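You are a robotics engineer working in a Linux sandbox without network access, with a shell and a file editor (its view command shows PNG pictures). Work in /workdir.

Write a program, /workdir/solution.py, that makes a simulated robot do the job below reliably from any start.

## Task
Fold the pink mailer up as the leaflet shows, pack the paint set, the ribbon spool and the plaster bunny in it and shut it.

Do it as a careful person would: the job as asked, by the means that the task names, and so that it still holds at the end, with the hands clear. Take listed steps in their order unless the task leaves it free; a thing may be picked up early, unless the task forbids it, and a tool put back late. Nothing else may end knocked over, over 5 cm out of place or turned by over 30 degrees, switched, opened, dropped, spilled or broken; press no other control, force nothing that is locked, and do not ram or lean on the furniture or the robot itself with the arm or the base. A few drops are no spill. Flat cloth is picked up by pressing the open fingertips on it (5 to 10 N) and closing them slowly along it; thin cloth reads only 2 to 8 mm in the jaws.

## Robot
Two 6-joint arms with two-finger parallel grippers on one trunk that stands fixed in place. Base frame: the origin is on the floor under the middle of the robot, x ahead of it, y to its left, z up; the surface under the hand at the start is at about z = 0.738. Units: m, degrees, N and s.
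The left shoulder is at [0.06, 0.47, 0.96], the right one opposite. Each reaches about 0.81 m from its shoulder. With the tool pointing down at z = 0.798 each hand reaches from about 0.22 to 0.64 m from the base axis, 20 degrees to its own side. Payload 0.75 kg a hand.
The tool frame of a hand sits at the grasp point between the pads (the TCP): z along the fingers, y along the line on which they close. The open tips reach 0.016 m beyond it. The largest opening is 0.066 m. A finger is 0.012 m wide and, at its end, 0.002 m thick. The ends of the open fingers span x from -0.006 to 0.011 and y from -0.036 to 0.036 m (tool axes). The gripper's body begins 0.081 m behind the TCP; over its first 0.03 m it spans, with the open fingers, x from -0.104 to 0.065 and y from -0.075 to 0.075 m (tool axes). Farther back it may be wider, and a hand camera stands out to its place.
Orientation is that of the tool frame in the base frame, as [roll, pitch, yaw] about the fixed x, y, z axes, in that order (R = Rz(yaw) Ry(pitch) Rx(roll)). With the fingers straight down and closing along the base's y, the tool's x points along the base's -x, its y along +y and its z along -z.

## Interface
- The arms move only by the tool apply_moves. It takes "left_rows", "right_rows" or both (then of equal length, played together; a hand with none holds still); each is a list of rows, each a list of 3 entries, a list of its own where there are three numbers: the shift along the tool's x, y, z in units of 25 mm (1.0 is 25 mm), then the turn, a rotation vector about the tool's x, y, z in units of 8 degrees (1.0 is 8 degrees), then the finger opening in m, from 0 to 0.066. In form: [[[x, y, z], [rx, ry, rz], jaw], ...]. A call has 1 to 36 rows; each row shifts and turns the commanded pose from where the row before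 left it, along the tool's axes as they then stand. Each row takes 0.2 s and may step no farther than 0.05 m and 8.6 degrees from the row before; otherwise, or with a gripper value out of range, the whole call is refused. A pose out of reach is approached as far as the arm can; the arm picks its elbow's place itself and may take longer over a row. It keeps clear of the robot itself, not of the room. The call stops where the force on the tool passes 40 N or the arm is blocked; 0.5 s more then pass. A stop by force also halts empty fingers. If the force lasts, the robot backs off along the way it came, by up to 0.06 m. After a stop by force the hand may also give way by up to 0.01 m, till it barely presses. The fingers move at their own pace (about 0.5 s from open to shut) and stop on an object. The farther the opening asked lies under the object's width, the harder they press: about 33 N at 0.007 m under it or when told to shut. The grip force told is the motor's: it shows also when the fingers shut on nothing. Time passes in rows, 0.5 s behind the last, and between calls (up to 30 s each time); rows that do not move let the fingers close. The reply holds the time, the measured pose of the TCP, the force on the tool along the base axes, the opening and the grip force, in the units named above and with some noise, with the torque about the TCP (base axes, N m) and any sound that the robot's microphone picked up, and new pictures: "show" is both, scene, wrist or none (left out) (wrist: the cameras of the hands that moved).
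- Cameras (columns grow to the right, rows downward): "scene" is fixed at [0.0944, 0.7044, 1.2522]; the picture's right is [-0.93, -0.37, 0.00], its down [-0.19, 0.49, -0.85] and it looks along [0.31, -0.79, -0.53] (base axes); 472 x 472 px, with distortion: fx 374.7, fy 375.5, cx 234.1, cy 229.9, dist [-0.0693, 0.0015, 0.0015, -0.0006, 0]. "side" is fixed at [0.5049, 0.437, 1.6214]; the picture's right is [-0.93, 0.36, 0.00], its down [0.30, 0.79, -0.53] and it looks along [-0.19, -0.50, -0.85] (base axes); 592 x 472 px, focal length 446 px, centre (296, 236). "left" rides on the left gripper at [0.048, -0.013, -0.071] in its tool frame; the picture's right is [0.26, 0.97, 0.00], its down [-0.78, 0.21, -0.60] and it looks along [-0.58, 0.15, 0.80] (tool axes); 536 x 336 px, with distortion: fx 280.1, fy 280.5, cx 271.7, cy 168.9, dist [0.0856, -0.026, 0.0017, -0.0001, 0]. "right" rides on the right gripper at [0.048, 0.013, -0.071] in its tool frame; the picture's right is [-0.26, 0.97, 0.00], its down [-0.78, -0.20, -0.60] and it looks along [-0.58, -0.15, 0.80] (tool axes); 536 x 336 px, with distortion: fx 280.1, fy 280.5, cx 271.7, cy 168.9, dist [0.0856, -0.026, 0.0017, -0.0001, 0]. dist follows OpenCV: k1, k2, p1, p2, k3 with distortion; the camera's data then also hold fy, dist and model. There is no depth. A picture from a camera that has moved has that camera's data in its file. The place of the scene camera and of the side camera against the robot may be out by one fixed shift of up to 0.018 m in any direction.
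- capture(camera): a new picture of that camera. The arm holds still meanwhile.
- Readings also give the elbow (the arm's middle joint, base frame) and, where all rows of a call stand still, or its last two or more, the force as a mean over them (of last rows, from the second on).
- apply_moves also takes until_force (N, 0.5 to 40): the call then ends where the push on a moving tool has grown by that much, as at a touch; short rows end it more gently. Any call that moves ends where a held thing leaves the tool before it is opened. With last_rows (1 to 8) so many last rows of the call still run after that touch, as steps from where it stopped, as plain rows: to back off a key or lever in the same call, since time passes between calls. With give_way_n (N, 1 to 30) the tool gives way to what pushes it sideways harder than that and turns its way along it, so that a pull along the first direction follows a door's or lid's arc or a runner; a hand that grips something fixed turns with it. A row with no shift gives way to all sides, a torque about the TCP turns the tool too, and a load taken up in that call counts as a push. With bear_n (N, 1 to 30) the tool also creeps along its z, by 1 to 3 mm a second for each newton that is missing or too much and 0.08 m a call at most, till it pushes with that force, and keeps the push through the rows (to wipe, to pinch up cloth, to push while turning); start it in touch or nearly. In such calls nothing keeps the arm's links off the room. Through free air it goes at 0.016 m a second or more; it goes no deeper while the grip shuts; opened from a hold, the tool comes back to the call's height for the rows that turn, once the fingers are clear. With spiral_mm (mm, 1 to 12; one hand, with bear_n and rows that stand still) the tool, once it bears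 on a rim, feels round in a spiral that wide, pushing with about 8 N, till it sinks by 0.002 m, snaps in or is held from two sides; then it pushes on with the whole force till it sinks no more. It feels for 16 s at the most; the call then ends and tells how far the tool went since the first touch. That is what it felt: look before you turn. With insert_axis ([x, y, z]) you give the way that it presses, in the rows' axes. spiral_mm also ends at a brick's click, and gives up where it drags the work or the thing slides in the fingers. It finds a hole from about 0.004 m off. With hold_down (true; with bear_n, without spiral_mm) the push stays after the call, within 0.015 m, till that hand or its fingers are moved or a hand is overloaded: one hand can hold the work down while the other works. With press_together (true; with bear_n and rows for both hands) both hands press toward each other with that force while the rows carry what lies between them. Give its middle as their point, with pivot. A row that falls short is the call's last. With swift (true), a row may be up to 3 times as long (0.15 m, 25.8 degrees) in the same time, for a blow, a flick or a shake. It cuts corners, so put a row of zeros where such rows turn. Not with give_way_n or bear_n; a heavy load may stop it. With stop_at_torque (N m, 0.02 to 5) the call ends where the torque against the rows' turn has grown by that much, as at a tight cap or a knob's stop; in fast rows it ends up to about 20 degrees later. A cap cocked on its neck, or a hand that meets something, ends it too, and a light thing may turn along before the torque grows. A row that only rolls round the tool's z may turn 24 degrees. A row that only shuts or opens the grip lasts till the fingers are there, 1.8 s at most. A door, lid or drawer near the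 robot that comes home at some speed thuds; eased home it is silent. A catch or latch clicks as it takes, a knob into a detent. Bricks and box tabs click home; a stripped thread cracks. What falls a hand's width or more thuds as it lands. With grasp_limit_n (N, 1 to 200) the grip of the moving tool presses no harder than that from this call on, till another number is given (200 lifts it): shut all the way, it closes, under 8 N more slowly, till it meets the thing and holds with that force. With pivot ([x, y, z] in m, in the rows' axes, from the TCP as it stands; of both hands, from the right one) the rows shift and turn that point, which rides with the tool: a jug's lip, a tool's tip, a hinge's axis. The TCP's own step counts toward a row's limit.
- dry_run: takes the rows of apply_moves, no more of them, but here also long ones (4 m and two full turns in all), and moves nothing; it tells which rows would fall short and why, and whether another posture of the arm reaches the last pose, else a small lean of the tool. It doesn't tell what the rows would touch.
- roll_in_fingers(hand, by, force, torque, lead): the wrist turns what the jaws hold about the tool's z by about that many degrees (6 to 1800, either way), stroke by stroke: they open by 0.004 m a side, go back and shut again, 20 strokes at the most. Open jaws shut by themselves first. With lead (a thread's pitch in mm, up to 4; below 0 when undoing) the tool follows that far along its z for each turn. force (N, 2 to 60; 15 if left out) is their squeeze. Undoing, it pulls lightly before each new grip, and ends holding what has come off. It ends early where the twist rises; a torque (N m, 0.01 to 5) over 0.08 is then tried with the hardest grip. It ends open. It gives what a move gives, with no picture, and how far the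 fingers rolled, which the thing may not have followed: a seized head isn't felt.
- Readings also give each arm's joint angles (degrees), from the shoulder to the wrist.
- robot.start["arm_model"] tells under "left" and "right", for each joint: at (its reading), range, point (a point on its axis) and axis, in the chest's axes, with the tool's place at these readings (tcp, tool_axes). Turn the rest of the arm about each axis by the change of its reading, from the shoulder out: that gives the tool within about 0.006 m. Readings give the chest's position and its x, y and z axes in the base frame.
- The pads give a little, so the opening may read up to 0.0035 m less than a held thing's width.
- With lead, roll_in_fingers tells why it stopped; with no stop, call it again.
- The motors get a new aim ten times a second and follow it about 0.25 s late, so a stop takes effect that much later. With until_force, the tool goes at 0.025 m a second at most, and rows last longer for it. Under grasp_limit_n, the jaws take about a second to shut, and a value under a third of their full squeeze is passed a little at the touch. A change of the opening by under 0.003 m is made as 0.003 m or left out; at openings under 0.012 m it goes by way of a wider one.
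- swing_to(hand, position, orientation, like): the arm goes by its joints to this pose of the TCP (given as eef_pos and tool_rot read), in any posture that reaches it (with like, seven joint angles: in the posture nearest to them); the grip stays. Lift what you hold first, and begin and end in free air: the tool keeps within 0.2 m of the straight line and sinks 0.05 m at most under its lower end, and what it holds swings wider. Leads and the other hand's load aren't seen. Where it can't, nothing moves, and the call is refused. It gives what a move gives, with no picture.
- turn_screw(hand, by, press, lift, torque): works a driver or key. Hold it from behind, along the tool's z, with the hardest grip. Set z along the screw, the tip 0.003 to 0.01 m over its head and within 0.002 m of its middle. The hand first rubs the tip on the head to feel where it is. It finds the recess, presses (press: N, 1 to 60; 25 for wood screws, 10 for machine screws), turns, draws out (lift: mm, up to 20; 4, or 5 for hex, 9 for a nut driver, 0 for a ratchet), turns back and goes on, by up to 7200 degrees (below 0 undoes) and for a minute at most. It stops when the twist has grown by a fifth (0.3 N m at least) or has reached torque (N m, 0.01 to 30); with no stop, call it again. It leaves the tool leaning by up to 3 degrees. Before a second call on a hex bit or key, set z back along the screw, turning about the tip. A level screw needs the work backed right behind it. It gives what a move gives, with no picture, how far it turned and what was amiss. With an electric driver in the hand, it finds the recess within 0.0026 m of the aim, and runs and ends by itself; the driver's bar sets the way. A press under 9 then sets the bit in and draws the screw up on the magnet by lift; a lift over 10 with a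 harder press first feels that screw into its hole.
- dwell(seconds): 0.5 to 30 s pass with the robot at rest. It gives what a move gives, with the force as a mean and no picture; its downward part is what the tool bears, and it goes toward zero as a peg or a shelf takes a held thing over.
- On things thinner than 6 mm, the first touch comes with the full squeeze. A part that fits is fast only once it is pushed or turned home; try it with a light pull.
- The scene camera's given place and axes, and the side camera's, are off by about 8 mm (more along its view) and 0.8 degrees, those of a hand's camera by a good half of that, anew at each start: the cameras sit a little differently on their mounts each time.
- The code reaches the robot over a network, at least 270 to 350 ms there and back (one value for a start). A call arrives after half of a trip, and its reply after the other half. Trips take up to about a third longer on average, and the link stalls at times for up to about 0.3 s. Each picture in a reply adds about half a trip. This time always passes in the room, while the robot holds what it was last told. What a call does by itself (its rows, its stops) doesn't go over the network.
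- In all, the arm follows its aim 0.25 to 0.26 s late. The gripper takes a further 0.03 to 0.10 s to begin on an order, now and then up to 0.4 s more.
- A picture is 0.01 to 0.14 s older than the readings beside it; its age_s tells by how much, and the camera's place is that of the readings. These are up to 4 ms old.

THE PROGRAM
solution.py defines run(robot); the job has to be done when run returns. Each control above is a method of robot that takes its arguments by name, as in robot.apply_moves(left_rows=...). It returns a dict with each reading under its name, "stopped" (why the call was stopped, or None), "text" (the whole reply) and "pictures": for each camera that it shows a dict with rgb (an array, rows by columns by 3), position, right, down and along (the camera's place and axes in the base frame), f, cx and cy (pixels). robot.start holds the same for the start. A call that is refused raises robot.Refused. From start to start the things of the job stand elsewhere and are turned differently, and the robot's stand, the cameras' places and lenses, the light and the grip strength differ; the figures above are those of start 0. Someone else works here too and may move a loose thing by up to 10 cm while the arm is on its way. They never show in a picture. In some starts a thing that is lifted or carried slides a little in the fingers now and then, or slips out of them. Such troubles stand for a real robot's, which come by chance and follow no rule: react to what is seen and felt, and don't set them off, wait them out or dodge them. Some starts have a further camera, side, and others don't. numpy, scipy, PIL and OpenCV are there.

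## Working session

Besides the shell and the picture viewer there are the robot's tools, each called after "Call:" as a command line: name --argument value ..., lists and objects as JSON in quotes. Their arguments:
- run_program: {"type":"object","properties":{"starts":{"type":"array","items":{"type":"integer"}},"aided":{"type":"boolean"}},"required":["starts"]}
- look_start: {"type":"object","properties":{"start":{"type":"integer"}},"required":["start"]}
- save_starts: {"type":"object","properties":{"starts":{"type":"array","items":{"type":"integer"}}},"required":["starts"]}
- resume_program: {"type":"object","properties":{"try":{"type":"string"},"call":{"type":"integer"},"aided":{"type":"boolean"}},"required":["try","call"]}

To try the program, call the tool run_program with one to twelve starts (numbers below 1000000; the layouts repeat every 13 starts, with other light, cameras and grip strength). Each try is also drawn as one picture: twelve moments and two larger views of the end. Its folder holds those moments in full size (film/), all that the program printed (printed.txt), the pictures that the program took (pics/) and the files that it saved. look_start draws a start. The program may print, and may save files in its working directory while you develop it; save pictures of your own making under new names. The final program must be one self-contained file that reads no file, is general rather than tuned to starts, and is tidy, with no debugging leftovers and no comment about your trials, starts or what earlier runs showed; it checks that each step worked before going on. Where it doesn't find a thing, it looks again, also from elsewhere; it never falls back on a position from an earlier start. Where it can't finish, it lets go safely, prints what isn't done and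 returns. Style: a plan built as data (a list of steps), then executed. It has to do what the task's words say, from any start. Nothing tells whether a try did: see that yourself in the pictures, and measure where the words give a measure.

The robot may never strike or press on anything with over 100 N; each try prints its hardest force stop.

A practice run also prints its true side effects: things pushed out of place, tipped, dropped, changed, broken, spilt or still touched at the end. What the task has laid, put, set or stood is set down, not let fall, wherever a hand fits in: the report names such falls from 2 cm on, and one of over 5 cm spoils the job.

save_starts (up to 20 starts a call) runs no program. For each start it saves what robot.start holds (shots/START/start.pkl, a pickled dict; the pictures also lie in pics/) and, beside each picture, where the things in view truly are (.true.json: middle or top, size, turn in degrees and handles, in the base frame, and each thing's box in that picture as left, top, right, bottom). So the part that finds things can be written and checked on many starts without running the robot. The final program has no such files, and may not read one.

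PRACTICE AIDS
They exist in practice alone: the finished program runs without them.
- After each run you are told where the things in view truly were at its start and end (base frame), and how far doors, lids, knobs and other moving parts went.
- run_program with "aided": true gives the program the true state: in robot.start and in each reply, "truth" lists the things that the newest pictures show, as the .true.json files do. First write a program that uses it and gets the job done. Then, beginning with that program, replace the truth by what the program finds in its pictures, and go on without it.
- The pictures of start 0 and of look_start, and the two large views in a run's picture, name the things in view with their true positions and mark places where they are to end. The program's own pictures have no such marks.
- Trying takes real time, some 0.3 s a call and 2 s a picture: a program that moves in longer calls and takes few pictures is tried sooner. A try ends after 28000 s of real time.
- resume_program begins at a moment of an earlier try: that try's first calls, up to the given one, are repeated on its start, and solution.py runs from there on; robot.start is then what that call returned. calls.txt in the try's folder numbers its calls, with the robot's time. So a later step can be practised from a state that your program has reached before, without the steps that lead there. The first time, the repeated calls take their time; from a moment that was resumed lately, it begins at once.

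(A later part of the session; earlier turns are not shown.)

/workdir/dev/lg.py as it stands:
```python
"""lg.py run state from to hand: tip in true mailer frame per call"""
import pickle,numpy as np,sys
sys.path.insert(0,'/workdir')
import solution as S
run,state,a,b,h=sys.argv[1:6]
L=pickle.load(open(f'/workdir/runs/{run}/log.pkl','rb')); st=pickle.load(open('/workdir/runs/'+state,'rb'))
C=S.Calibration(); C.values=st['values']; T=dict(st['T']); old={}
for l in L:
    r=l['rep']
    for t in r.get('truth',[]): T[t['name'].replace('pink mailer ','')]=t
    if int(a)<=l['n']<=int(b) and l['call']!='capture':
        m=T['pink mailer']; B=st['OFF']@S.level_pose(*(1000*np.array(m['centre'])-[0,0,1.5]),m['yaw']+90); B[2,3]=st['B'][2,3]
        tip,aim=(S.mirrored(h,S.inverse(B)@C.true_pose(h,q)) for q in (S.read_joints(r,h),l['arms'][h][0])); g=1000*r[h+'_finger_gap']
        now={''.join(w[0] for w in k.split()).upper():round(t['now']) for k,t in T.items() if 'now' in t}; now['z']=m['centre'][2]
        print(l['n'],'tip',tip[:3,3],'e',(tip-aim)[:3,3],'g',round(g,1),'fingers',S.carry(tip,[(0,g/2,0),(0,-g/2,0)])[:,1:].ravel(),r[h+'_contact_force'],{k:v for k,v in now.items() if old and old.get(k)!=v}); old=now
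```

View /workdir/runs/064_start9/film.png

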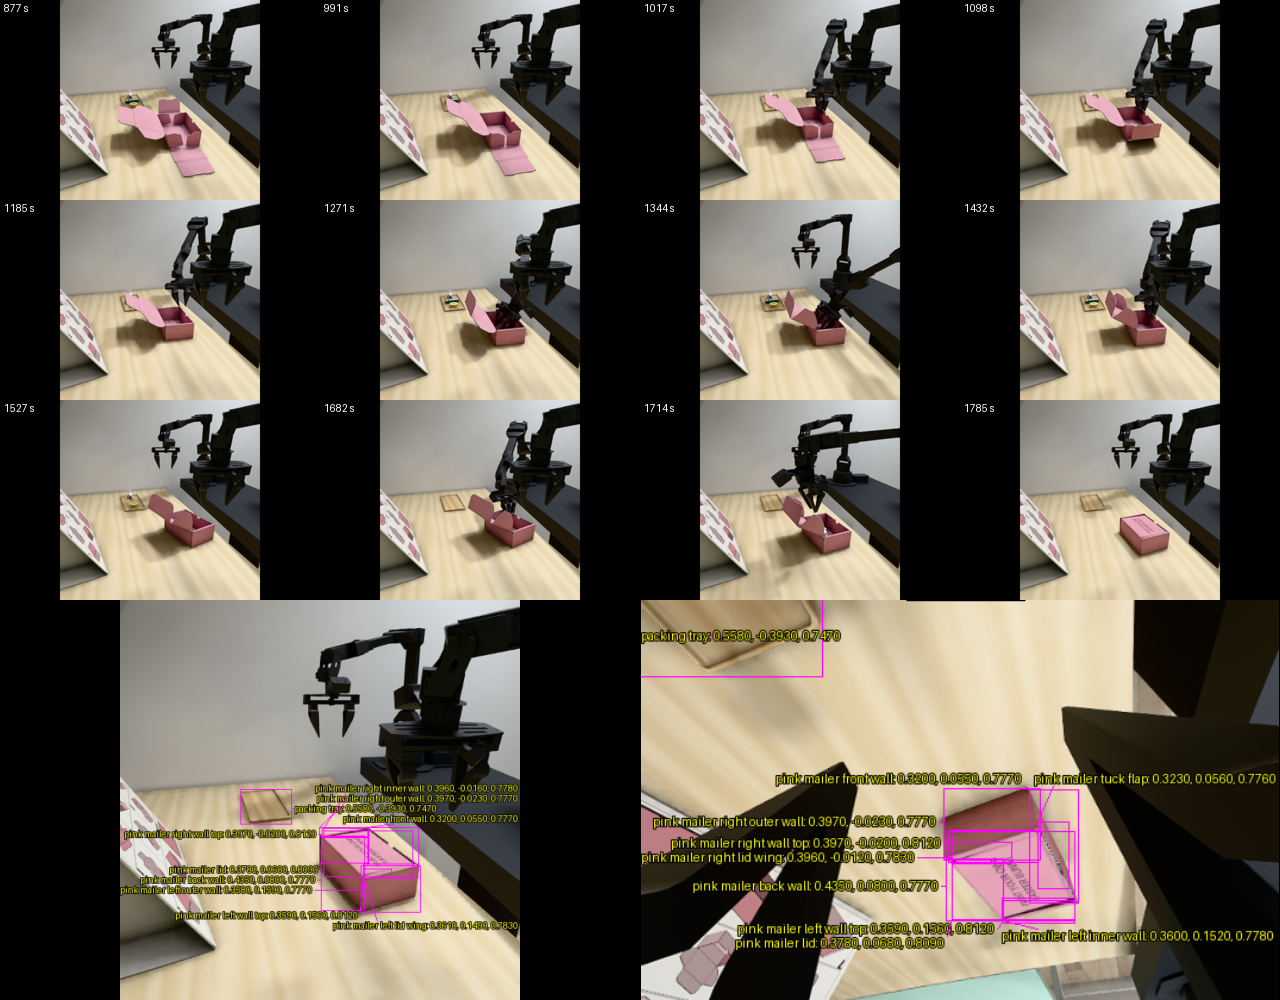

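```bash
cd /workdir; cp -r src tmp/src_064; ls runs/064_start9/pics | grep right.png | tail -22 | tr '\n' ' '; python3 dev/lg.py 064_start9 064_start9/state_18.pkl 783 802 right | cut -c1-110
```

```text
730_right.png 740_right.png 742_right.png 744_right.png 777_right.png 782_right.png 784_right.png 786_right.png 817_right.png 822_right.png 824_right.png 826_right.png 858_right.png 863_right.png 869_right.png 876_right.png 881_right.png 891_right.png 896_right.png 909_right.png 914_right.png 933_right.png 783 tip [ 36.1 538.8  10.2] e [-0.3 -3.2 -3.5] g 34.9 fingers [543.6  10.2 534.   10.3] [-4.5, -0.4, 2.8] {}
784 tip [ 40.2 539.7  33.7] e [ 2.3 -1.5 -4.3] g 34.9 fingers [544.4  33.6 534.9  33.8] [0.2, -0.7, -5.8] {}
785 tip [ 16.1  -3.  102.4] e [-1.9  0.1 -3.6] g 34.9 fingers [-20.5 102.4  14.4 102.4] [-7.8, -16.1, -0.3] {}
786 tip [17.1 -3.5 94.1] e [-1.6 -0.4 -4.9] g 34.9 fingers [-20.9  94.1  14.   94.1] [-2.2, -3.5, 2.2] {}
787 tip [17.9 -2.  86.8] e [-1.2  1.  -5.2] g 34.9 fingers [-19.4  86.7  15.5  86.9] [-0.9, -0.9, 2.6] {}
788 tip [18.5 -2.5 81.1] e [-0.6  0.9 -3.9] g 34.9 fingers [-19.9  81.1  15.   81.2] [0.7, 1.2, 2.2] {}
789 tip [18.3 -2.1 73.5] e [-0.6  1.6 -4.5] g 34.9 fingers [-19.5  73.5  15.4  73.6] [1.4, 0.1, 3.3] {}
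790 tip [17.8 -3.3 65.1] e [-1.   0.8 -5.9] g 34.9 fingers [-20.7  65.   14.2  65.2] [0.7, 1.6, 1.6] {}
791 tip [17.9 -3.6 59. ] e [-1.   0.4 -5. ] g 34.9 fingers [-21.   59.   13.9  59.1] [-0.1, -0.9, 2.4] {}
792 tip [17.9 -3.6 52.5] e [-1.   0.2 -4.5] g 34.9 fingers [-21.   52.5  13.9  52.6] [0.8, 0.5, 2.4] {}
793 tip [18.1 -3.9 45. ] e [-0.8 -0.3 -5. ] g 34.9 fingers [-21.4  45.   13.5  45.1] [1.4, 1.5, 2.6] {}
794 tip [17.5 -3.2 37.5] e [-1.3  0.1 -5.5] g 34.9 fingers [-20.7  37.5  14.2  37.6] [0.8, 2.7, 2.0] {}
795 tip [17.9 -2.9 31.3] e [-1.2  0.3 -4.7] g 34.9 fingers [-20.4  31.3  14.5  31.4] [-0.1, 1.3, 2.3] {}
796 tip [17.8 -2.6 24.3] e [-1.3  0.7 -4.7] g 34.9 fingers [-20.1  24.2  14.8  24.3] [-1.7, -0.2, 2.8] {}
797 tip [17.7 -3.  16.4] e [-1.4  0.5 -5.6] g 34.9 fingers [-20.4  16.3  14.5  16.4] [0.3, 1.6, 2.2] {}
798 tip [18.5 -3.1 10.4] e [-0.8  0.4 -4.6] g 34.9 fingers [-20.6  10.3  14.3  10.4] [-0.9, 0.0, 2.9] {}
799 tip [18.6 -3.1  9. ] e [-0.5  0.4 -4. ] g 34.9 fingers [-20.6   8.9  14.3   9. ] [-0.4, 0.2, 3.0] {}
800 tip [18.2 -2.8  7.2] e [-0.9  0.7 -5.8] g 42.6 fingers [-24.1   7.2  18.5   7.3] [-3.7, -4.5, 3.0] {}
801 tip [18.3 -2.6 90.3] e [-0.8  0.9 -7.7] g 42.9 fingers [-24.1  90.2  18.8  90.4] [1.1, 2.2, -5.0] {}
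802 tip [ 21.3  18.4 182.9] e [-1.8  0.4 -6. ] g 65.6 fingers [-14.4 182.7  51.2 183.1] [6.8, 14.1, 0.2] {}
```

```bash
cd /workdir && ls && cat mk && wc -l src/* && cat dev/exp.py && ls runs | tail -5 && cat dev/devkit.py
```

```text
dev
mk
out
outs
pics
runs
shots
solution.py
src
start0
tmp
#!/bin/bash
cd /workdir; cat src/[1-7]* dev/devkit.py dev/exp.py > solution.py; python3 -c "import solution"
  152 src/10_geometry.py
   87 src/20_pictures.py
   71 src/30_mailer.py
  184 src/40_calibration.py
   42 src/41_clearance.py
  124 src/42_tracking.py
  100 src/43_things.py
  257 src/50_motion.py
   43 src/55_survey.py
  212 src/60_bench.py
  232 src/70_folding.py
  114 src/72_lid.py
  213 src/74_packing.py
  123 src/78_job.py
   12 src/90_run.py
 1966 total
STATE='061_*/state_10.pkl'; TRIES=1; VERBOSE=('shut_lid',)
061_start6
061_start9
062_start9
063_start9
064_start9

# ================= dev only
import pickle, os, traceback, sys, time
np.set_printoptions(precision=1,suppress=True,linewidth=220)
FAKE=False; SHOOT=False; VERBOSE=False; STATE=None; UPTO=99; FROM=None; body=None
def ab(n): return ''.join(w[0] for w in n.split()).upper()
class Spy:
    """logs calls"""
    def __init__(s,robot,n=0):
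        s.r=robot; s.start=robot.start; s.Refused=robot.Refused; s.n=n; s.log=[]; s.T={}; s.seen={}; s.note(robot.start); s.rig=None; s.pics={}
    def note(s,rep):
        for t in rep.get('truth',[]): k=t['name'].replace('pink mailer ',''); s.T[k]=t; s.seen[k]=s.n
    def __getattr__(s,name):
        f=getattr(s.r,name)
        def call(**kw):
            rep=f(**kw); s.n+=1; s.note(rep); s.pics.update(rep.get('pictures',{}))
            s.log.append(dict(n=s.n,call=name,where=[f.name for f in traceback.extract_stack()[-9:-1]],rep={k:v for k,v in rep.items() if k!='pictures'},frame=job.frame,arms={h:(a.aim.copy(),a.sense.copy(),a.command.copy()) for h,a in s.rig.arms.items()}))
            for l in rep['text'].split('\n'):
                if l and not l.startswith(('t:','left_','right_','chest','taken','truth','stops so far')) and 'joints allow' not in l: print('   !',s.n,l[:200].replace('; the commanded pose is now the measured one',''))
            return rep
        return call
    def box(s):
        m=s.T['pink mailer']; return level_pose(*(1000*np.array(m['centre'])-[0,0,1.5]),m['yaw']+90)
    def folds(s,age=1e9): return {k:t['now'] for k,t in s.T.items() if 'now' in t and s.n-s.seen[k]<=age}
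    def say(s):
        if 'pink mailer' not in s.T: return ''
        m=s.T['pink mailer']
        now={'@':f"{round(1000*m['centre'][0])},{round(1000*m['centre'][1])},{m['yaw']+90:.0f}",'t':str(m['tilt']),**{ab(k):str(round(a)) for k,a in sorted(s.folds().items())}}
        for t in THINGS:
            if t.name in s.T and s.n-s.seen[t.name]<5:
                k=s.T[t.name]; p=carry(inverse(s.box()),1000*np.array(k['centre']))
                if np.abs(p[:2]).max()<100: now[ab(t.name)]=f"({p[0]:.0f},{p[1]:.0f},{p[2]:.0f};{(k['yaw']-m['yaw'])%180-90:.0f},t{k['tilt']})"
        old=s.__dict__.get('said',{}); s.said=now
        return ' '.join(k+v for k,v in now.items() if old.get(k,'0')!=v)
OFF=None
def save(name,step=None):
    if FAKE: return
    r=job.rig; d={k:v for k,v in job.__dict__.items() if k not in('rig','hands','left','right')}
    for k in ('loose','packed'): d[k]={t.name:w for t,w in d[k].items()}
    pickle.dump(dict(n=spy.n,step=step,values=r.calibration.values,arms={h:{k:v for k,v in a.__dict__.items() if k!='load'} for h,a in r.arms.items()},cams=r.fixed_cameras,T=spy.T,reading={**{k:v for k,v in r.reading.items() if k!='pictures'},'t':spy.log[-1]['rep'].get('t',r.reading['t'])},job=d,OFF=OFF,B=job.frame),open(f'state_{name}.pkl','wb'))
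def shoot(name,cams=None):
    pickle.dump(dict(P=[(n,spy.pics[n]) for n in cams or (*rig.fixed_cameras,*HANDS)],reading={k:v for k,v in rig.reading.items() if k!='pictures'},values=rig.calibration.values,B=OFF@spy.box() if OFF is not None and spy.T else job.frame,frame=job.frame,true=spy.folds(),folds=dict(job.folds),doubts=dict(job.doubts),T=spy.T,OFF=OFF),open(f'shot_{name}.pkl','wb'))
_track=track; QS=[]
def track(*a):
    r=_track(*a); QS.append(r[1]); return r
_locate=Job.locate
def locate(s):
    global OFF
    if FAKE: return 0
    old=s.frame,dict(s.folds),dict(s.doubts); k=len(QS); odd=True
    try: moved=_locate(s); odd=len(QS)>k+1
    finally:
        if SHOOT or odd: new=s.frame,s.folds,s.doubts; s.frame,s.folds,s.doubts=old; shoot(spy.n); s.frame,s.folds,s.doubts=new
    t=''
    if spy.T:
        if OFF is None: OFF=s.frame@inverse(spy.box())
        E=inverse(OFF@spy.box())@s.frame
        if np.abs(E[:2,3]).max()>3.5 or abs(yaw_of(E))>1.6: t=f'err{np.r_[E[:2,3],yaw_of(E)]}'
        t+=''.join(f' {ab(n)}{s.folds[n]:.0f}/{a:.0f}' for n,a in spy.folds(4).items() if abs(s.folds[n]-a)>(20 if 'top' in n or 'inner' in n or 'ear' in n and a>89 else 7))
    if t or odd or moved>8: print(f'   locate {spy.n} moved {moved:.0f} q',np.round(100*np.array(QS[k:])).astype(int),t)
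    return moved
Job.locate=locate
_follow=Hand.follow
def follow(s,*a,**k):
    _follow(s,*a,**k); f=sys._getframe(1)
    if not(VERBOSE is True or VERBOSE and f.f_code.co_name in VERBOSE): return
    A=s.aim[:3,3]; print(spy.n,s.name[0],f.f_code.co_name[:5],*np.round(A).astype(int),'e',*np.round(s.tip[:3,3]-A).astype(int),'g',round(s.gap,1),spy.say())
Hand.follow=follow
_init=Trouble.__init__
def tinit(s,*a):
    _init(s,*a); print('   TROUBLE',spy.n,'>'.join(f.name for f in traceback.extract_stack()[-7:-1] if f.filename.endswith('solution.py') or 1),str(a[0])[:60],spy.say())
Trouble.__init__=tinit
_check=check_contents
def check_contents(job):
    try: _check(job)
    finally:
        if not FAKE: shoot(f'in{len(job.packed)}_{spy.n}',['right'])
_fit=Sighting.fit; BK=[]
def sfit(s,t,*a):
    w,b=_fit(s,t,*a); f=sys._getframe(1).f_code.co_name; e=''
    if t.name in spy.T and OFF is not None and spy.n-spy.seen[t.name]<2: e='e%.0f'%np.linalg.norm((w[:3,3]-carry(OFF,1000*np.array(spy.T[t.name]['centre'])))[:2])
    BK.append(f'{f[0]}:{t.name[-5:-3]}{100*b:.0f}{e}'); return w,b
Sighting.fit=sfit
def do(i):
    QS.clear(); BK.clear(); ok=perform(job,PLAN[i]); save(i+1,i+1)
    print(f'{i+1:2d}@{spy.n}',PLAN[i].what[:22],'ok' if ok else 'FAIL',f'q{100*min(QS,default=1):.0f}',f'({job.frame[0,3]:.0f},{job.frame[1,3]:.0f},{yaw_of(job.frame):.0f})' if job.frame is not None else '',' '.join(f'{ab(n)}{job.folds[n]:.0f}' for n in sorted(job.handled)),*BK[-12:],'|',spy.say()); return ok
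def run(robot):
    global rig,spy,job,OFF
    st=None
    if robot.start['t']>1:
        import glob
        sts=[pickle.load(open(f,'rb')) for f in sorted(glob.glob('/workdir/runs/'+(STATE or '*/state_[0-9]*.pkl')))[::-1]]
        st=min(sts,key=lambda s:abs(s['reading']['t']-robot.start['t']))
        if abs(st['reading']['t']-robot.start['t'])>1: print('STATE t off',st['reading']['t'],robot.start['t'],st['n'])
    if st: robot.start.update({k:v for k,v in st['reading'].items() if k not in robot.start})
    spy=Spy(robot,st['n'] if st else 0); job=Job(spy); rig=spy.rig=job.rig; first=0; t0=time.time()
    if st:
        rig.calibration.values=st['values']; rig.fixed_cameras=st['cams']; OFF=st.get('OFF')
        for h,a in rig.arms.items(): a.__dict__.update(st['arms'][h])
        for k,t in st['T'].items():
            if k not in spy.T and 'truth' in robot.start: spy.T[k]=t; spy.seen[k]=0
        if 'job' in st:
            job.__dict__.update(st['job']); by={t.name:t for t in THINGS}
            for k in ('loose','packed'): setattr(job,k,{by[n]:w for n,w in st['job'][k].items()})
        else: job.frame=st.get('B',rig.calibration.blank); job.expect({k:t['now'] for k,t in st['T'].items() if abs(t.get('now',0))>3})
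        first=FROM if FROM is not None else st['step']
        if FAKE: robot.prepare(job)
    try:
        if body: body(job)
        else:
            for i in range(first,min(UPTO,len(PLAN))):
                if not do(i): break
    except Exception as e: print('CRASH',repr(e)[:200],'|',' > '.join(f'{f.name}:{f.line[:50]}' for f in traceback.extract_tb(e.__traceback__)[-4:]),'|',spy.n,spy.say())
    print(f'real {time.time()-t0:.0f}s'); pickle.dump(spy.log,open('log.pkl','wb')); print('\n'*3000)
```

```bash
cd /workdir && cat src/78_job.py src/90_run.py src/74_packing.py
```

```text
# ---------------------------------------------------------------- the job

SURE, SETTLED, NEW, UNKNOWN = 1.0, 4.0, 8.0, 35.0
TRIES = 4


class Job:
    """What is known of the work: where the mailer and the things are and how far each crease is folded."""

    def __init__(self, robot):
        self.rig = Rig(robot)
        self.hands = {name: Hand(self, name) for name in HANDS}
        self.left, self.right = self.hands.values()
        self.frame, self.attempt = None, 0
        self.folds, self.doubts = dict.fromkeys(CREASES, 0.0), dict.fromkeys(CREASES, SURE)
        self.handled = set()
        self.loose, self.packed, self.vacated = {}, {}, []

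    @property
    def table(self):
        return self.frame[2, 3]

    def card(self):
        return carry(self.frame, card_points(self.folds))

    def obstacles(self, but=None):
        return np.vstack([self.card()] + [carry(where, thing.points) for thing, where in self.loose.items() if thing is not but])

    def stands_at(self, place, tolerance):
        shift, spin = distance(self.frame, level_pose(*place[:2], self.table, place[2]))
        return max(shift, 2.2 * spin) < tolerance

    def expect(self, folds):
        """Notes the angles at which these creases should come to rest."""
        self.folds.update(folds)
        self.doubts.update(dict.fromkeys(folds, NEW))
        self.handled.update(folds)

    def locate(self):
        """Finds the mailer and its folds in new pictures; tells how far it is from where it was thought to be."""
        pictures = [self.rig.look(name) for name in (*self.rig.fixed_cameras, *HANDS)]
        finds = []
        for reach, x, y in ((12, 0, 0), (50, 0, 0), (40, 70, 0), (40, -70, 0), (40, 0, 70), (40, 0, -70)):
            finds.append(track(pictures, shifted(self.frame, (x, y, 0)), self.folds, reach, self.doubts))
            if finds[-1][1] > 0.7:
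                break
        shape, confirmed = max(finds, key=lambda find: find[1])
        if confirmed < 0.5:
            raise Trouble("the mailer does not look as it should")
        for name, doubt in self.doubts.items():
            if doubt > SURE:
                self.folds[name], self.doubts[name] = shape.folds[name], SETTLED
        shift, spin = distance(self.frame, shape.frame)
        self.frame = shape.frame
        return max(shift, 2.2 * spin)

    def stand_back(self):
        for hand in self.hands.values():
            hand.park()
        self.locate()

    def recover(self):
        """Frees both hands, whatever they were at, and looks at the mailer afresh."""
        for action, hand in product((Hand.loosen, Hand.draw_back), self.hands.values()):
            action(hand)
        self.doubts.update(dict.fromkeys(self.handled, UNKNOWN))
        self.stand_back()


def survey(job):
    calibrate(job.rig)
    job.frame = job.rig.calibration.blank


@dataclass
class Step:
    """One step of the job, and the range in which it has to leave each of some creases."""
    what: str
    action: callable
    args: tuple = ()
    result: dict = field(default_factory=dict)

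    def check(self, job):
        for name, (low, high) in self.result.items():
            if not low <= job.folds[name] <= high:
                raise Trouble(f"the {name} is folded by {job.folds[name]:.0f} degrees")


PLAN = [
    Step("find the flat mailer", survey),
    Step("find the things", find_things),
    Step("lift the back wall", lift_back_wall, (), {"back wall": (30, 100)}),
    Step("stand the back wall up", crease_back_wall, (), {"back wall": (68, 100)}),
    Step("stand the front wall up", raise_front_wall, (), {"front wall": (76, 102)}),
    *(Step(f"fold the {side} {end} ear in", fold_ear, (side, end), {f"{side} {end} ear": (70, 110)})
      for side, end in product(HANDS, ("back", "front"))),
    Step("raise the right wall", raise_side_wall, ("right",), {"right outer wall": (18, 100)}),
    Step("roll the right wall in and lock it", roll_side_wall, ("right",), {"right outer wall": (82, 98)}),
    Step("raise the left wall", raise_side_wall, ("left",), {"left outer wall": (18, 100)}),
    Step("roll the left wall in and lock it", roll_side_wall, ("left",), {"left outer wall": (82, 98)}),
    Step("fold the tuck flap", fold_flap, (), {"tuck flap": (66, 100)}),
    *(Step(f"fold the lid's {side} wing", fold_wing, (side,), {f"{side} lid wing": (79, 100)}) for side in HANDS),
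    *(Step(f"pack the {thing.name}", pack, (thing,)) for thing in THINGS),
    Step("raise the lid", raise_lid, (), {"lid": (-6, 30)}),
    Step("shut the lid", shut_lid, (), {"lid": (84, 98)})]


def perform(job, step):
    """Does a step and checks it, trying again if it goes wrong; tells whether it got done."""
    job.handled.clear()
    for job.attempt in range(TRIES):
        try:
            if job.attempt and job.frame is not None:
                job.recover()
            step.action(job, *step.args)
            job.stand_back()
            step.check(job)
            return True
        except (Trouble, job.rig.robot.Refused) as trouble:
            print(f"Trying to {step.what}: {trouble}.")
    return False


def run(robot):
    job = Job(robot)
    for number, step in enumerate(PLAN):
        if not perform(job, step):
            with suppress(Trouble, robot.Refused):
                if job.frame is not None:
                    job.recover()
            print("Not done: " + "; ".join(left.what for left in PLAN[number:]) + ".")
            return
    print("The mailer is folded, packed and shut.")


# ---------------------------------------------------------------- packing

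PACKER, PACKING_PLACE = "right", (338, 20, 21)
LEANS = (0, 8, -8, 16, -16, 24, -24, 34, -34, 46, -46)
LOOKOUTS = ((380, -400), (560, -380), (580, -130), (400, -150), (330, 60))
LEAST_BACKING = 0.28


def look_at(job, target, away):
    """A picture of the target from as steeply above it as the packing hand can get."""
    rig, obstacles = job.rig, job.obstacles()
    twists = yaw_of(rig.aim(PACKER)) + 60 * job.attempt + np.array([0, 40, -40, 80, -80, 130, -130, 180])
    for lean, twist in product((20, 4, -12, -28), twists):
        tip = view_pose(PACKER, target, away, lean, twist)
        if ease(job, tip, OPEN, obstacles) > 20:
            rig.travel(PACKER, tip, OPEN, obstacles)
            return rig.look(PACKER)
    raise Trouble("the hand's camera cannot be brought over that place")


def ease(job, tip, jaw, obstacles):
    """The room that the packing hand has at a pose; none if the arm would be at full stretch."""
    joints = job.rig.calibration.joints_for(PACKER, tip)
    return job.rig.room({PACKER: Aim(tip, jaw)}, obstacles) if leeway(joints) > 1 and joints[2] > 28 else -np.inf


def find_things(job):
    """Looks over the table, from one place after another, until all things that are not packed are seen."""
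    pictures = [job.rig.look(name) for name in job.rig.fixed_cameras]
    missing = [thing for thing in THINGS if thing not in job.packed]
    for number, place in enumerate(LOOKOUTS):
        pictures.append(look_at(job, (*place, job.table), 330))
        if number < 2:
            continue
        sighting = Sighting(pictures, job.table)
        for thing in list(missing):
            finds = [sighting.fit(thing, place, 18) for place in sighting.likely_places(thing)]
            where, backing = max(finds, key=lambda find: find[1], default=(None, 0))
            if backing > LEAST_BACKING:
                job.loose[thing] = where
                missing.remove(thing)
        if not missing:
            return
    raise Trouble(f"the {missing[0].name} is not to be seen")


def examine(job, thing):
    """The thing's pose, from a close look; if it is not where it was, it is sought anew."""
    for _ in range(2):
        if thing not in job.loose:
            find_things(job)
        place = job.loose[thing][:3, 3]
        where, backing = Sighting([look_at(job, place, 200)], job.table).fit(thing, place[:2], 12)
        if backing > LEAST_BACKING:
            job.loose[thing] = where
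            return where
        del job.loose[thing]
    raise Trouble(f"the {thing.name} is not where it seemed to be")


@dataclass
class Transfer:
    """The hand's poses for taking a thing of that width and for setting it down."""
    take: np.ndarray
    put: np.ndarray
    width: float

    @property
    def jaw(self):
        return min(OPEN, self.width + 26)

    @property
    def lookout(self):
        return shifted(self.take, 40 * Z) @ pose((30, 0, -55))


def plan_transfer(job, thing, goal, slack):
    """The roomiest way to take a thing across its narrow side, give or take the slack, and to set it
    down at the goal with that side along the goal's y; None if the arm cannot do that."""
    def pads(place, lean, twist):
        return hand_pose(place + height * Z, twist, lean, twist) @ pose(8 * Z)

    @lru_cache(None)
    def setting(lean, flip):
        put = goal @ pads(np.zeros(3), lean, flip)
        return put, min(ease(job, shifted(put, lift * Z), narrowest + 6, card) for lift in (0, 45, 95))

    where, card, obstacles = job.loose[thing], job.card(), job.obstacles(but=thing)
    points = carry(where, thing.points)
    foot, height = np.r_[where[:2, 3], points[:, 2].min()], min(16, 0.62 * np.ptp(points[:, 2]))
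    spans = {twist: (points - foot) @ toward(twist + 90) for twist in yaw_of(where) + np.arange(0, 360, 15)}
    narrowest, best = min(map(np.ptp, spans.values())), (-np.inf, None)
    for (twist, span), lean, flip in product(spans.items(), LEANS, (0, 180)):
        put, put_room = setting(lean, flip)
        score = 2 * min(put_room, 4) - 0.2 * abs(lean) - 2 * np.ptp(span)
        if np.ptp(span) > narrowest + slack or put_room < -1 or score + 10 < best[0]:
            continue
        plan = Transfer(pads(foot + toward(twist + 90) * (span.max() + span.min()) / 2, lean, twist), put, np.ptp(span))
        room = min(ease(job, tip, plan.jaw, obstacles) for tip in (plan.take, shifted(plan.take, 70 * Z), plan.lookout))
        if room > 2:
            first, last = (job.rig.calibration.joints_for(PACKER, tip) for tip in (plan.take, put))
            best = max(best, (score + min(room, 10) - 0.02 * np.abs(last - first).max(), plan), key=lambda pair: pair[0])
    return best[1]


def lower(rig, goal):
    """Steers down to the goal in short steps until something bears the hand; tells how far above it that is."""
    lags = []
    while True:
        off = (rig.tip(PACKER) - goal)[:3, 3]
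        if off[2] < 1:
            return off[2]
        if len(lags) > 3 and lags[-1] > min(lags[-4:]) + 4.5:
            rig.move({PACKER: [Aim(rig.tip(PACKER))]})
            return off[2]
        step = (*np.clip(-0.4 * off[:2], -1, 1), -np.clip(off[2], 2, 7))
        rig.move({PACKER: [Aim(shifted(rig.aim(PACKER), step))]}, speed=40)
        lags.append((rig.tip(PACKER) - rig.aim(PACKER))[2, 3])


def take(job, thing, plan):
    rig, where = job.rig, job.loose[thing]
    rig.travel(PACKER, plan.lookout, OPEN, job.obstacles())
    seen, backing = Sighting([rig.look(PACKER)], job.table).fit(thing, where[:2, 3], 8)
    if backing < LEAST_BACKING / 2 or distance(seen, where)[0] > 12:
        raise Trouble(f"the {thing.name} is no longer where it was")
    tip = shifted(plan.take, (seen - where)[:3, 3] * (0.5, 0.5, 0))
    rig.move({PACKER: [Aim(shifted(tip, 70 * Z), plan.jaw)]})
    if lower(rig, tip) > 5:
        raise Trouble(f"the fingers met something on their way down to the {thing.name}")
    rig.move({PACKER: [Aim(rig.aim(PACKER), 0)]}, rest=6, grasp_limit_n=GENTLE_GRIP)
    if abs(rig.gap(PACKER) - plan.width) > 12:
        raise Trouble(f"the fingers missed the {thing.name}")
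    rig.arms[PACKER].load = Solid([carry(inverse(plan.take) @ where, part) for part in thing.parts])
    del job.loose[thing]
    rig.move({PACKER: [Aim(shifted(tip, 25 * Z))]}, speed=50)


def put(job, tip, lift):
    """Sets down what the hand carries, from that far above the pose."""
    rig = job.rig
    rig.travel(PACKER, shifted(tip, lift * Z), 0, job.obstacles())
    if rig.gap(PACKER) < 10:
        raise Trouble("the thing has slipped out of the fingers")
    if lower(rig, shifted(tip, -2 * Z)) > 16:
        rig.move({PACKER: [Aim(shifted(tip, lift * Z))]}, speed=50)
        raise Trouble("something is in the way of setting it down")
    tip = rig.aim(PACKER)
    rig.arms[PACKER].load = None
    rig.move({PACKER: [Aim(tip, rig.gap(PACKER) + 8)]}, rest=3, grasp_limit_n=FULL_GRIP)
    rig.move({PACKER: [Aim(shifted(tip, 85 * Z))]}, speed=50)


def transfer(job, thing, plan, lift):
    """Carries the thing as planned, or else back; tells where it has been set down."""
    where = job.loose[thing]
    take(job, thing, plan)
    try:
        put(job, plan.put, lift)
    except Trouble:
        if job.rig.arms[PACKER].load and job.rig.gap(PACKER) > 10:
            put(job, plan.take, 25)
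        raise
    return plan.put @ inverse(plan.take) @ where


def bring_nearer(job, thing):
    """Sets a thing down where a packed one stood, turned so that it is easy to take."""
    for place in sorted(job.vacated, key=lambda place: np.linalg.norm(place - SHOULDER[PACKER][:2])):
        bearing = np.degrees(np.arctan2(*(place - SHOULDER[PACKER][:2])[::-1]))
        plan = plan_transfer(job, thing, level_pose(*place, job.table + TRAY_FLOOR, bearing), 12)
        if plan:
            job.loose[thing] = transfer(job, thing, plan, 25)
            return
    raise Trouble(f"the hand cannot get at the {thing.name}")


def stow(job, thing):
    def planned():
        examine(job, thing)
        return plan_transfer(job, thing, job.frame @ level_pose(*thing.berth[:2], CARD, thing.berth[2]), 1)

    plan = planned()
    if not plan:
        bring_nearer(job, thing)
        plan = planned()
    if not plan:
        raise Trouble(f"the hand finds no way to put the {thing.name} in")
    job.packed[thing] = inverse(job.frame) @ transfer(job, thing, plan, 95)
    job.vacated.append(plan.take[:2, 3])


def check_contents(job):
    """Looks into the mailer: all that has been put in must lie clear of where the lid's flap and wings go."""
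    sighting = Sighting([look_at(job, job.frame[:3, 3], 290)], job.table + CARD - TRAY_FLOOR)
    for thing, where in list(job.packed.items()):
        seen, backing = sighting.fit(thing, (job.frame @ where)[:2, 3], 8)
        job.packed[thing] = inverse(job.frame) @ seen
        u, v, _ = carry(job.packed[thing], thing.points).T
        if backing < LEAST_BACKING or u.min() < -52 or u.max() > 62 or np.abs(v).max() > 81:
            del job.packed[thing]
            raise Trouble(f"the {thing.name} does not lie well in the mailer")


def pack(job, last):
    """Puts that thing in, and before it any earlier one that has not stayed in its place."""
    bring(job, PACKING_PLACE, 14)
    for thing in THINGS[:THINGS.index(last) + 1]:
        if thing not in job.packed:
            stow(job, thing)
    check_contents(job)
```

```bash
cd /workdir && cat src/43_things.py src/60_bench.py
```

```text
# ---------------------------------------------------------------- finding the things to be packed

TRAY_FLOOR = 5.0
CELL = 4.0
WORK_AREA = np.stack(np.meshgrid(np.arange(190, 800, CELL), np.arange(-600, 300, CELL), indexing="ij"), -1)


def ball(middle, radii):
    return middle + radii * unit([way for way in product(range(-2, 3), repeat=3) if np.abs(way).max() == 2])


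def drum(radius, low, high):
    return np.array([(radius * cos(angle), radius * sin(angle), z) for angle in range(0, 360, 15) for z in (low, high)])


@dataclass(eq=False)
class Thing:
    """A thing's convex parts about its centre of mass, its tints (the telling one first),
    the ways in which it can lie (the usual one first) and its place (u, v, yaw) in the mailer."""
    name: str
    parts: list
    tints: tuple
    rolls: tuple
    berth: tuple

    def __post_init__(self):
        self.points = Solid(self.parts).points

    def lying(self, x, y, base, yaw, roll):
        axes = turn(yaw * Z) @ turn(roll * X)
        return pose((x, y, base - (self.points @ axes[2]).min()), axes)


THINGS = (
    Thing("paint set", [np.array(list(product((-40, 40), (-15, 15), (-11, 11))), float)], ("teal", "white"), (0, 90), (5, -40, 0)),
    Thing("ribbon spool", [drum(24, -10, 10)], ("yellow", "white"), (0, 90), (0, 48, 90)),
    Thing("plaster bunny", [ball((5, 1, -7), (20, 17, 16)), ball((-14, 0, 10), (14, 13, 13)), ball((3, 2, 26), (9, 7, 10))],
          ("white",), (0, 90, -90), (18, 2, 0)))


def tints(picture, table):
    """How white, teal and yellow each pixel is against the colour of the table, from 0 to 1."""
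    steps = np.diff(np.log(picture.smooth + 8), axis=2)
    pixels = picture.project(np.insert(WORK_AREA, 2, table, axis=2))
    columns, rows = pixels[picture.shows(pixels)].astype(int).T
    bare = steps[rows, columns][~(picture.dark | picture.pink)[rows, columns]]
    warmer = bare[bare.sum(1) <= np.percentile(bare.sum(1), 75)] if len(bare) else steps.reshape(-1, 2)
    green, blue = np.moveaxis(steps - np.median(warmer, 0), 2, 0)
    teal = np.clip((green - 0.27) / 0.12, 0, 1) * np.clip((steps[..., 0] - 0.15) / 0.1, 0, 1)
    plain = (1 - teal) * ~(picture.dark | picture.pink)
    return {"teal": teal, "white": plain * np.clip((green + blue - 0.12) / 0.12, 0, 1),
            "yellow": plain * np.clip(np.minimum(2 * green - 0.12, -0.12) - blue, 0, 0.12) / 0.12}


class Sighting:
    """What some pictures say about the things."""

    def __init__(self, pictures, table):
        self.pictures, self.table = pictures, table
        self.tints = [tints(picture, table) for picture in pictures]

    def likely_places(self, thing, count=3):
        """Where spots of the thing's tints stand out from their surroundings; steep views count most."""
        grid = np.insert(WORK_AREA, 2, self.table + TRAY_FLOOR + 0.6 * np.ptp(thing.points[:, 2]), axis=2)
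        votes, voters = 0, 0.2
        for picture, tint in zip(self.pictures, self.tints):
            pixels, weight = picture.project(grid), unit(picture.camera[:3, 3] - grid)[..., 2] ** 3

            def blurred(image, width):
                return ndimage.gaussian_filter(picture.shows(pixels) * sample(image, pixels), width / CELL)

            own = sum(tint[name] for name in thing.tints)
            spot = (blurred(own, 11) - 2 * blurred(own, 40)) * np.minimum(1, 8 * blurred(tint[thing.tints[0]], 14))
            votes += weight * np.maximum(spot - 3 * blurred(sum(tint.values()) - own, 14), -0.1)
            voters += weight * blurred(np.maximum(~picture.hidden, tint["teal"]), 11)
        score = votes / voters
        peaks = (score == ndimage.maximum_filter(score, int(80 / CELL))) & (score > 0.03)
        return WORK_AREA[peaks][np.argsort(-score[peaks])][:count]

    def fit(self, thing, place, reach):
        """The thing's pose about that place, and how well the pictures bear it out, 1 at best."""
        def backing(where, images, growth=1.0):
            parts = [carry(where, growth * part) for part in thing.parts]
            return sum(support(*pair, parts) for pair in zip(self.pictures, images))

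        def best(roll, yaw):
            def lying(values):
                return thing.lying(*values[:2], self.table + TRAY_FLOOR, values[2], roll)

            where = lying(search(lambda values: backing(lying(values), evidences), (*place, yaw), (reach, reach, 50), 12, 30))
            return backing(where, evidences) * (0.93 if roll else 1), where

        shown = [np.maximum(~picture.dark, tint["teal"]).astype(np.float32) for picture, tint in zip(self.pictures, self.tints)]
        owns = [sum(tint[name] for name in thing.tints).astype(np.float32) for tint in self.tints]
        evidences = [1.5 * own - 0.5 * clear for own, clear in zip(owns, shown)]
        where = max((best(roll, yaw) for roll in thing.rolls for yaw in (0, 120, 240)), key=lambda find: find[0])[1]
        spill = backing(where, owns, 1.4) - backing(where, owns)
        return where, (backing(where, evidences) - spill) / (backing(where, shown) + 200)


# ---------------------------------------------------------------- working on the mailer

PARK = hand_pose((370, 280, 975), -90, 8, 90)
HOOK_LEAN, HOOK_JAW, HOOK_FORCE = 7, 54, 6
HOLDING_FORCE, TABLE_FRICTION = 20, 0.3


def toward(heading, rise=0):
    return np.array([cos(heading) * cos(rise), sin(heading) * cos(rise), sin(rise)])


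def pad_pose(place, heading, lean, twist, gap):
    """A hand whose rear finger, seen along the heading, ends at this place."""
    tip = hand_pose(place, heading, lean, twist)
    return tip @ pose((0, np.sign(tip[:3, 1] @ toward(heading)) * gap / 2, 0))


def grasp(panel, place, bearing, camera, folds):
    """A hand that pinches a panel at that place of the flat blank, reaching in from that bearing,
    with its camera to the left (1) or the right (-1) of the bearing."""
    across, along = toward(bearing + 90 * camera), -toward(bearing)
    flat = pose((*place, CARD / 2), np.column_stack([across, np.cross(along, across), along]))
    return panel_frames(folds)[panel] @ flat


def lowest(tip, gap):
    return carry(tip, list(product((-5, 5), (-gap / 2 - 1.5, gap / 2 + 1.5), [0])))[:, 2].min()


class Hand:
    """One hand, moved in the mailer's frame. The right hand sees that frame mirrored, so that
    v is positive on each hand's own side and one stroke serves for both."""

    def __init__(self, job, name):
        self.job, self.rig, self.name = job, job.rig, name
        self.flip = np.array([1, SIDE[name], 1])

    @property
    def other(self):
        return self.job.hands[OTHER[self.name]]

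    @property
    def tip(self):
        return mirrored(self.name, inverse(self.job.frame) @ self.rig.tip(self.name))

    @property
    def aim(self):
        return mirrored(self.name, inverse(self.job.frame) @ self.rig.aim(self.name))

    @property
    def gap(self):
        return self.rig.gap(self.name)

    def in_room(self, aim):
        aim = aim if isinstance(aim, Aim) else Aim(aim)
        frame = self.job.frame
        return Aim(frame @ mirrored(self.name, aim.pose), aim.jaw, frame[:3, :3] @ (self.flip * aim.push))

    def follow(self, *aims, speed=60, rest=0, **options):
        """Goes through the aims; if the other hand holds the card down, it bears against the pushes."""
        paths = {self.name: [self.in_room(aim) for aim in aims]}
        holder = self.other.name
        held = self.rig.arms[holder].push
        if held[2] < -10 and (any(aim.push[:2].any() for aim in paths[self.name]) or held[:2].any()):
            paths[holder] = [Aim(self.rig.aim(holder), push=np.r_[-0.6 * aim.push[:2], held[2]])
                             for aim in paths[self.name]]
        self.rig.move(paths, speed, rest, **options)

    def travel(self, goal, jaw=OPEN):
        self.rig.travel(self.name, self.in_room(goal).pose, jaw, self.job.obstacles())

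    def approach(self, goal, jaw=OPEN):
        """Travels to a pose by the mailer, and follows the mailer if it is moved meanwhile."""
        for _ in range(3):
            self.travel(goal, jaw)
            if self.job.locate() < 5:
                return
        raise Trouble("the mailer does not stay where it is")

    def settle(self):
        self.rig.settle(self.name)

    def park(self):
        rig, place = self.rig, mirrored(self.name, PARK)
        if max(distance(rig.aim(self.name), place)) > 1:
            rig.travel(self.name, place, OPEN, self.job.obstacles())
        if not rig.arms[self.name].exact:
            rig.anchor(self.name)

    def grip(self, jaw):
        self.follow(Aim(self.aim, jaw), rest=2)

    def pinch(self, what):
        self.grip(0)
        if not 1.0 < self.gap < 12:
            raise Trouble(f"the fingers missed {what}")

    def let_go(self, jaw=30, back=50):
        self.follow(self.tip)
        self.grip(jaw)
        self.follow(backed(self.aim, back), speed=100)

    def loosen(self):
        """Stops pushing and opens the fingers, wherever the hand is."""
        rig, tip = self.rig, self.rig.tip(self.name)
        rig.arms[self.name].load = None
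        with suppress(Trouble, rig.robot.Refused):
            rig.move({self.name: [Aim(tip), Aim(tip, min(OPEN, self.gap + 14))]}, rest=2, grasp_limit_n=FULL_GRIP)

    def draw_back(self):
        """Leaves the work by the first of a few short ways that the arm can go."""
        rig, tip = self.rig, self.rig.tip(self.name)
        if tip[2, 3] - self.job.table < 225:
            for away in (backed(shifted(tip, 5 * Z), 50), shifted(tip, 50 * Z), backed(tip, 20)):
                with suppress(Trouble, rig.robot.Refused):
                    return rig.move({self.name: [Aim(away)]}, 60)

    def hold_down(self, place, *stances):
        """Presses the card onto the table with the open fingertips, in the first stance that suits the arm."""
        def suits(tip):
            aim = self.in_room(Aim(tip, OPEN, -HOLDING_FORCE * Z))
            return min(7, self.rig.leeway(self.name, aim.pose), self.rig.room({self.name: aim}) - 5)

        tip = max((hand_pose((*place, 0), *stance) for stance in stances), key=suits)
        tip = shifted(tip, (CARD - lowest(tip, OPEN)) * Z)
        self.approach(shifted(tip, 18 * Z))
        self.follow(shifted(tip, 6 * Z), speed=40)
        self.settle()
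        self.follow(tip, Aim(tip, push=-HOLDING_FORCE * Z), speed=20)
        if self.job.locate() > 15:
            raise Trouble("the mailer has moved from under the hand")

    def let_up(self):
        self.follow(self.tip, shifted(self.tip, 15 * Z), speed=100)

    def crease(self, direction):
        """Presses on that way until the fingertips are at their aim, and gives the crease time to set."""
        push = self.job.frame[:3, :3].T @ self.rig.arms[self.name].push * self.flip
        for _ in range(4):
            short = (self.aim - self.tip)[:3, 3] @ direction
            push = push + np.clip(0.6 * short, 0, 3) * direction
            self.follow(Aim(self.aim, push=push), rest=6)
        if (self.aim - self.tip)[:3, 3] @ direction > 8:
            raise Trouble("the wall does not fold far enough")

    def slide_to(self, place):
        """Slides the mailer to that place (x, y, yaw) by what the fingers pinch."""
        job, goal = self.job, level_pose(*place[:2], self.job.table, place[2])
        down = -self.rig.arms[self.name].push[2]
        job.locate()
        for _ in range(3):
            if job.stands_at(place, 6):
                return
            held = self.tip
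            aim = shifted(held, (self.aim - held)[2, 3] * Z)
            way = unit(((goal - job.frame) @ mirrored(self.name, held))[:3, 3])
            push = down * (TABLE_FRICTION * way - Z)
            start, end = (frame @ mirrored(self.name, aim) for frame in (job.frame, goal))
            self.rig.move({self.name: [Aim(start, push=push), Aim(end, push=push), Aim(end, push=-down * Z)]}, 80)
            reached = self.rig.tip(self.name) @ inverse(mirrored(self.name, held))
            job.frame = level_pose(*reached[:2, 3], job.table, yaw_of(reached))
            job.locate()
        if not job.stands_at(place, 14):
            raise Trouble("the mailer does not slide into place")


@dataclass
class FlatPanel:
    """A panel that lies flat on a hand's side of the mailer, to be stood up by its outer edge."""
    hand: Hand
    u: float
    crease: float
    length: float

    def pad(self, angle, beyond=0.0, above=0.0, gap=HOOK_JAW, lean=HOOK_LEAN):
        """The hand with its outer fingertip at the edge of the panel when that is raised so far."""
        place = (self.u, self.crease + beyond, above) + self.length * toward(90, angle)
        return pad_pose(place, -90, lean, 180, gap)

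    def hook(self):
        """Bears against the edge with one fingertip and lifts it by friction, so that it stays ajar."""
        def lifting(angles):
            return [Aim(self.pad(angle), push=-HOOK_FORCE * toward(90, max(angle - 8, 0.75 * angle)))
                    for angle in angles]

        hand = self.hand
        hand.travel(self.pad(0, 3.5, 25, OPEN))
        hand.follow(self.pad(0, 3.5, 7, OPEN), speed=50)
        hand.settle()
        for _ in range(6):
            height = lowest(hand.tip, OPEN)
            if height < 0.5:
                break
            hand.follow(shifted(hand.aim, -max(0.7, 0.8 * height) * Z), speed=20)
        hand.follow(Aim(hand.aim, HOOK_JAW), rest=1)
        hand.follow(Aim(shifted(hand.aim, 2.5 * Y), push=-HOOK_FORCE * Y - 2 * Z))
        hand.follow(*lifting((0, 4)), speed=3)
        hand.follow(*lifting((8, 14, 20)), speed=10)
        hand.follow(*lifting((30, 40, 50)), speed=25, rest=5)
        hand.follow(self.pad(50), self.pad(50, 25), self.pad(22, 9, 13), self.pad(22, 9, -16))

    def sweep_up(self, start, under, force):
        """Swings the panel upright with its edge on the outer finger's pad, and pinches it from above."""
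        def upright(depth):
            return hand_pose((self.u, self.crease, self.length - depth), twist=180)

        self.hand.follow(*[Aim(self.pad(angle, 0, -under, lean=lean), push=-push * toward(90, angle / 2))
                           for angle, lean, push in np.linspace((start, HOOK_LEAN, force), (64, 0, 1), 5)],
                         Aim(upright(20), 14), upright(30), speed=40)
        self.hand.pinch("the raised panel")
```

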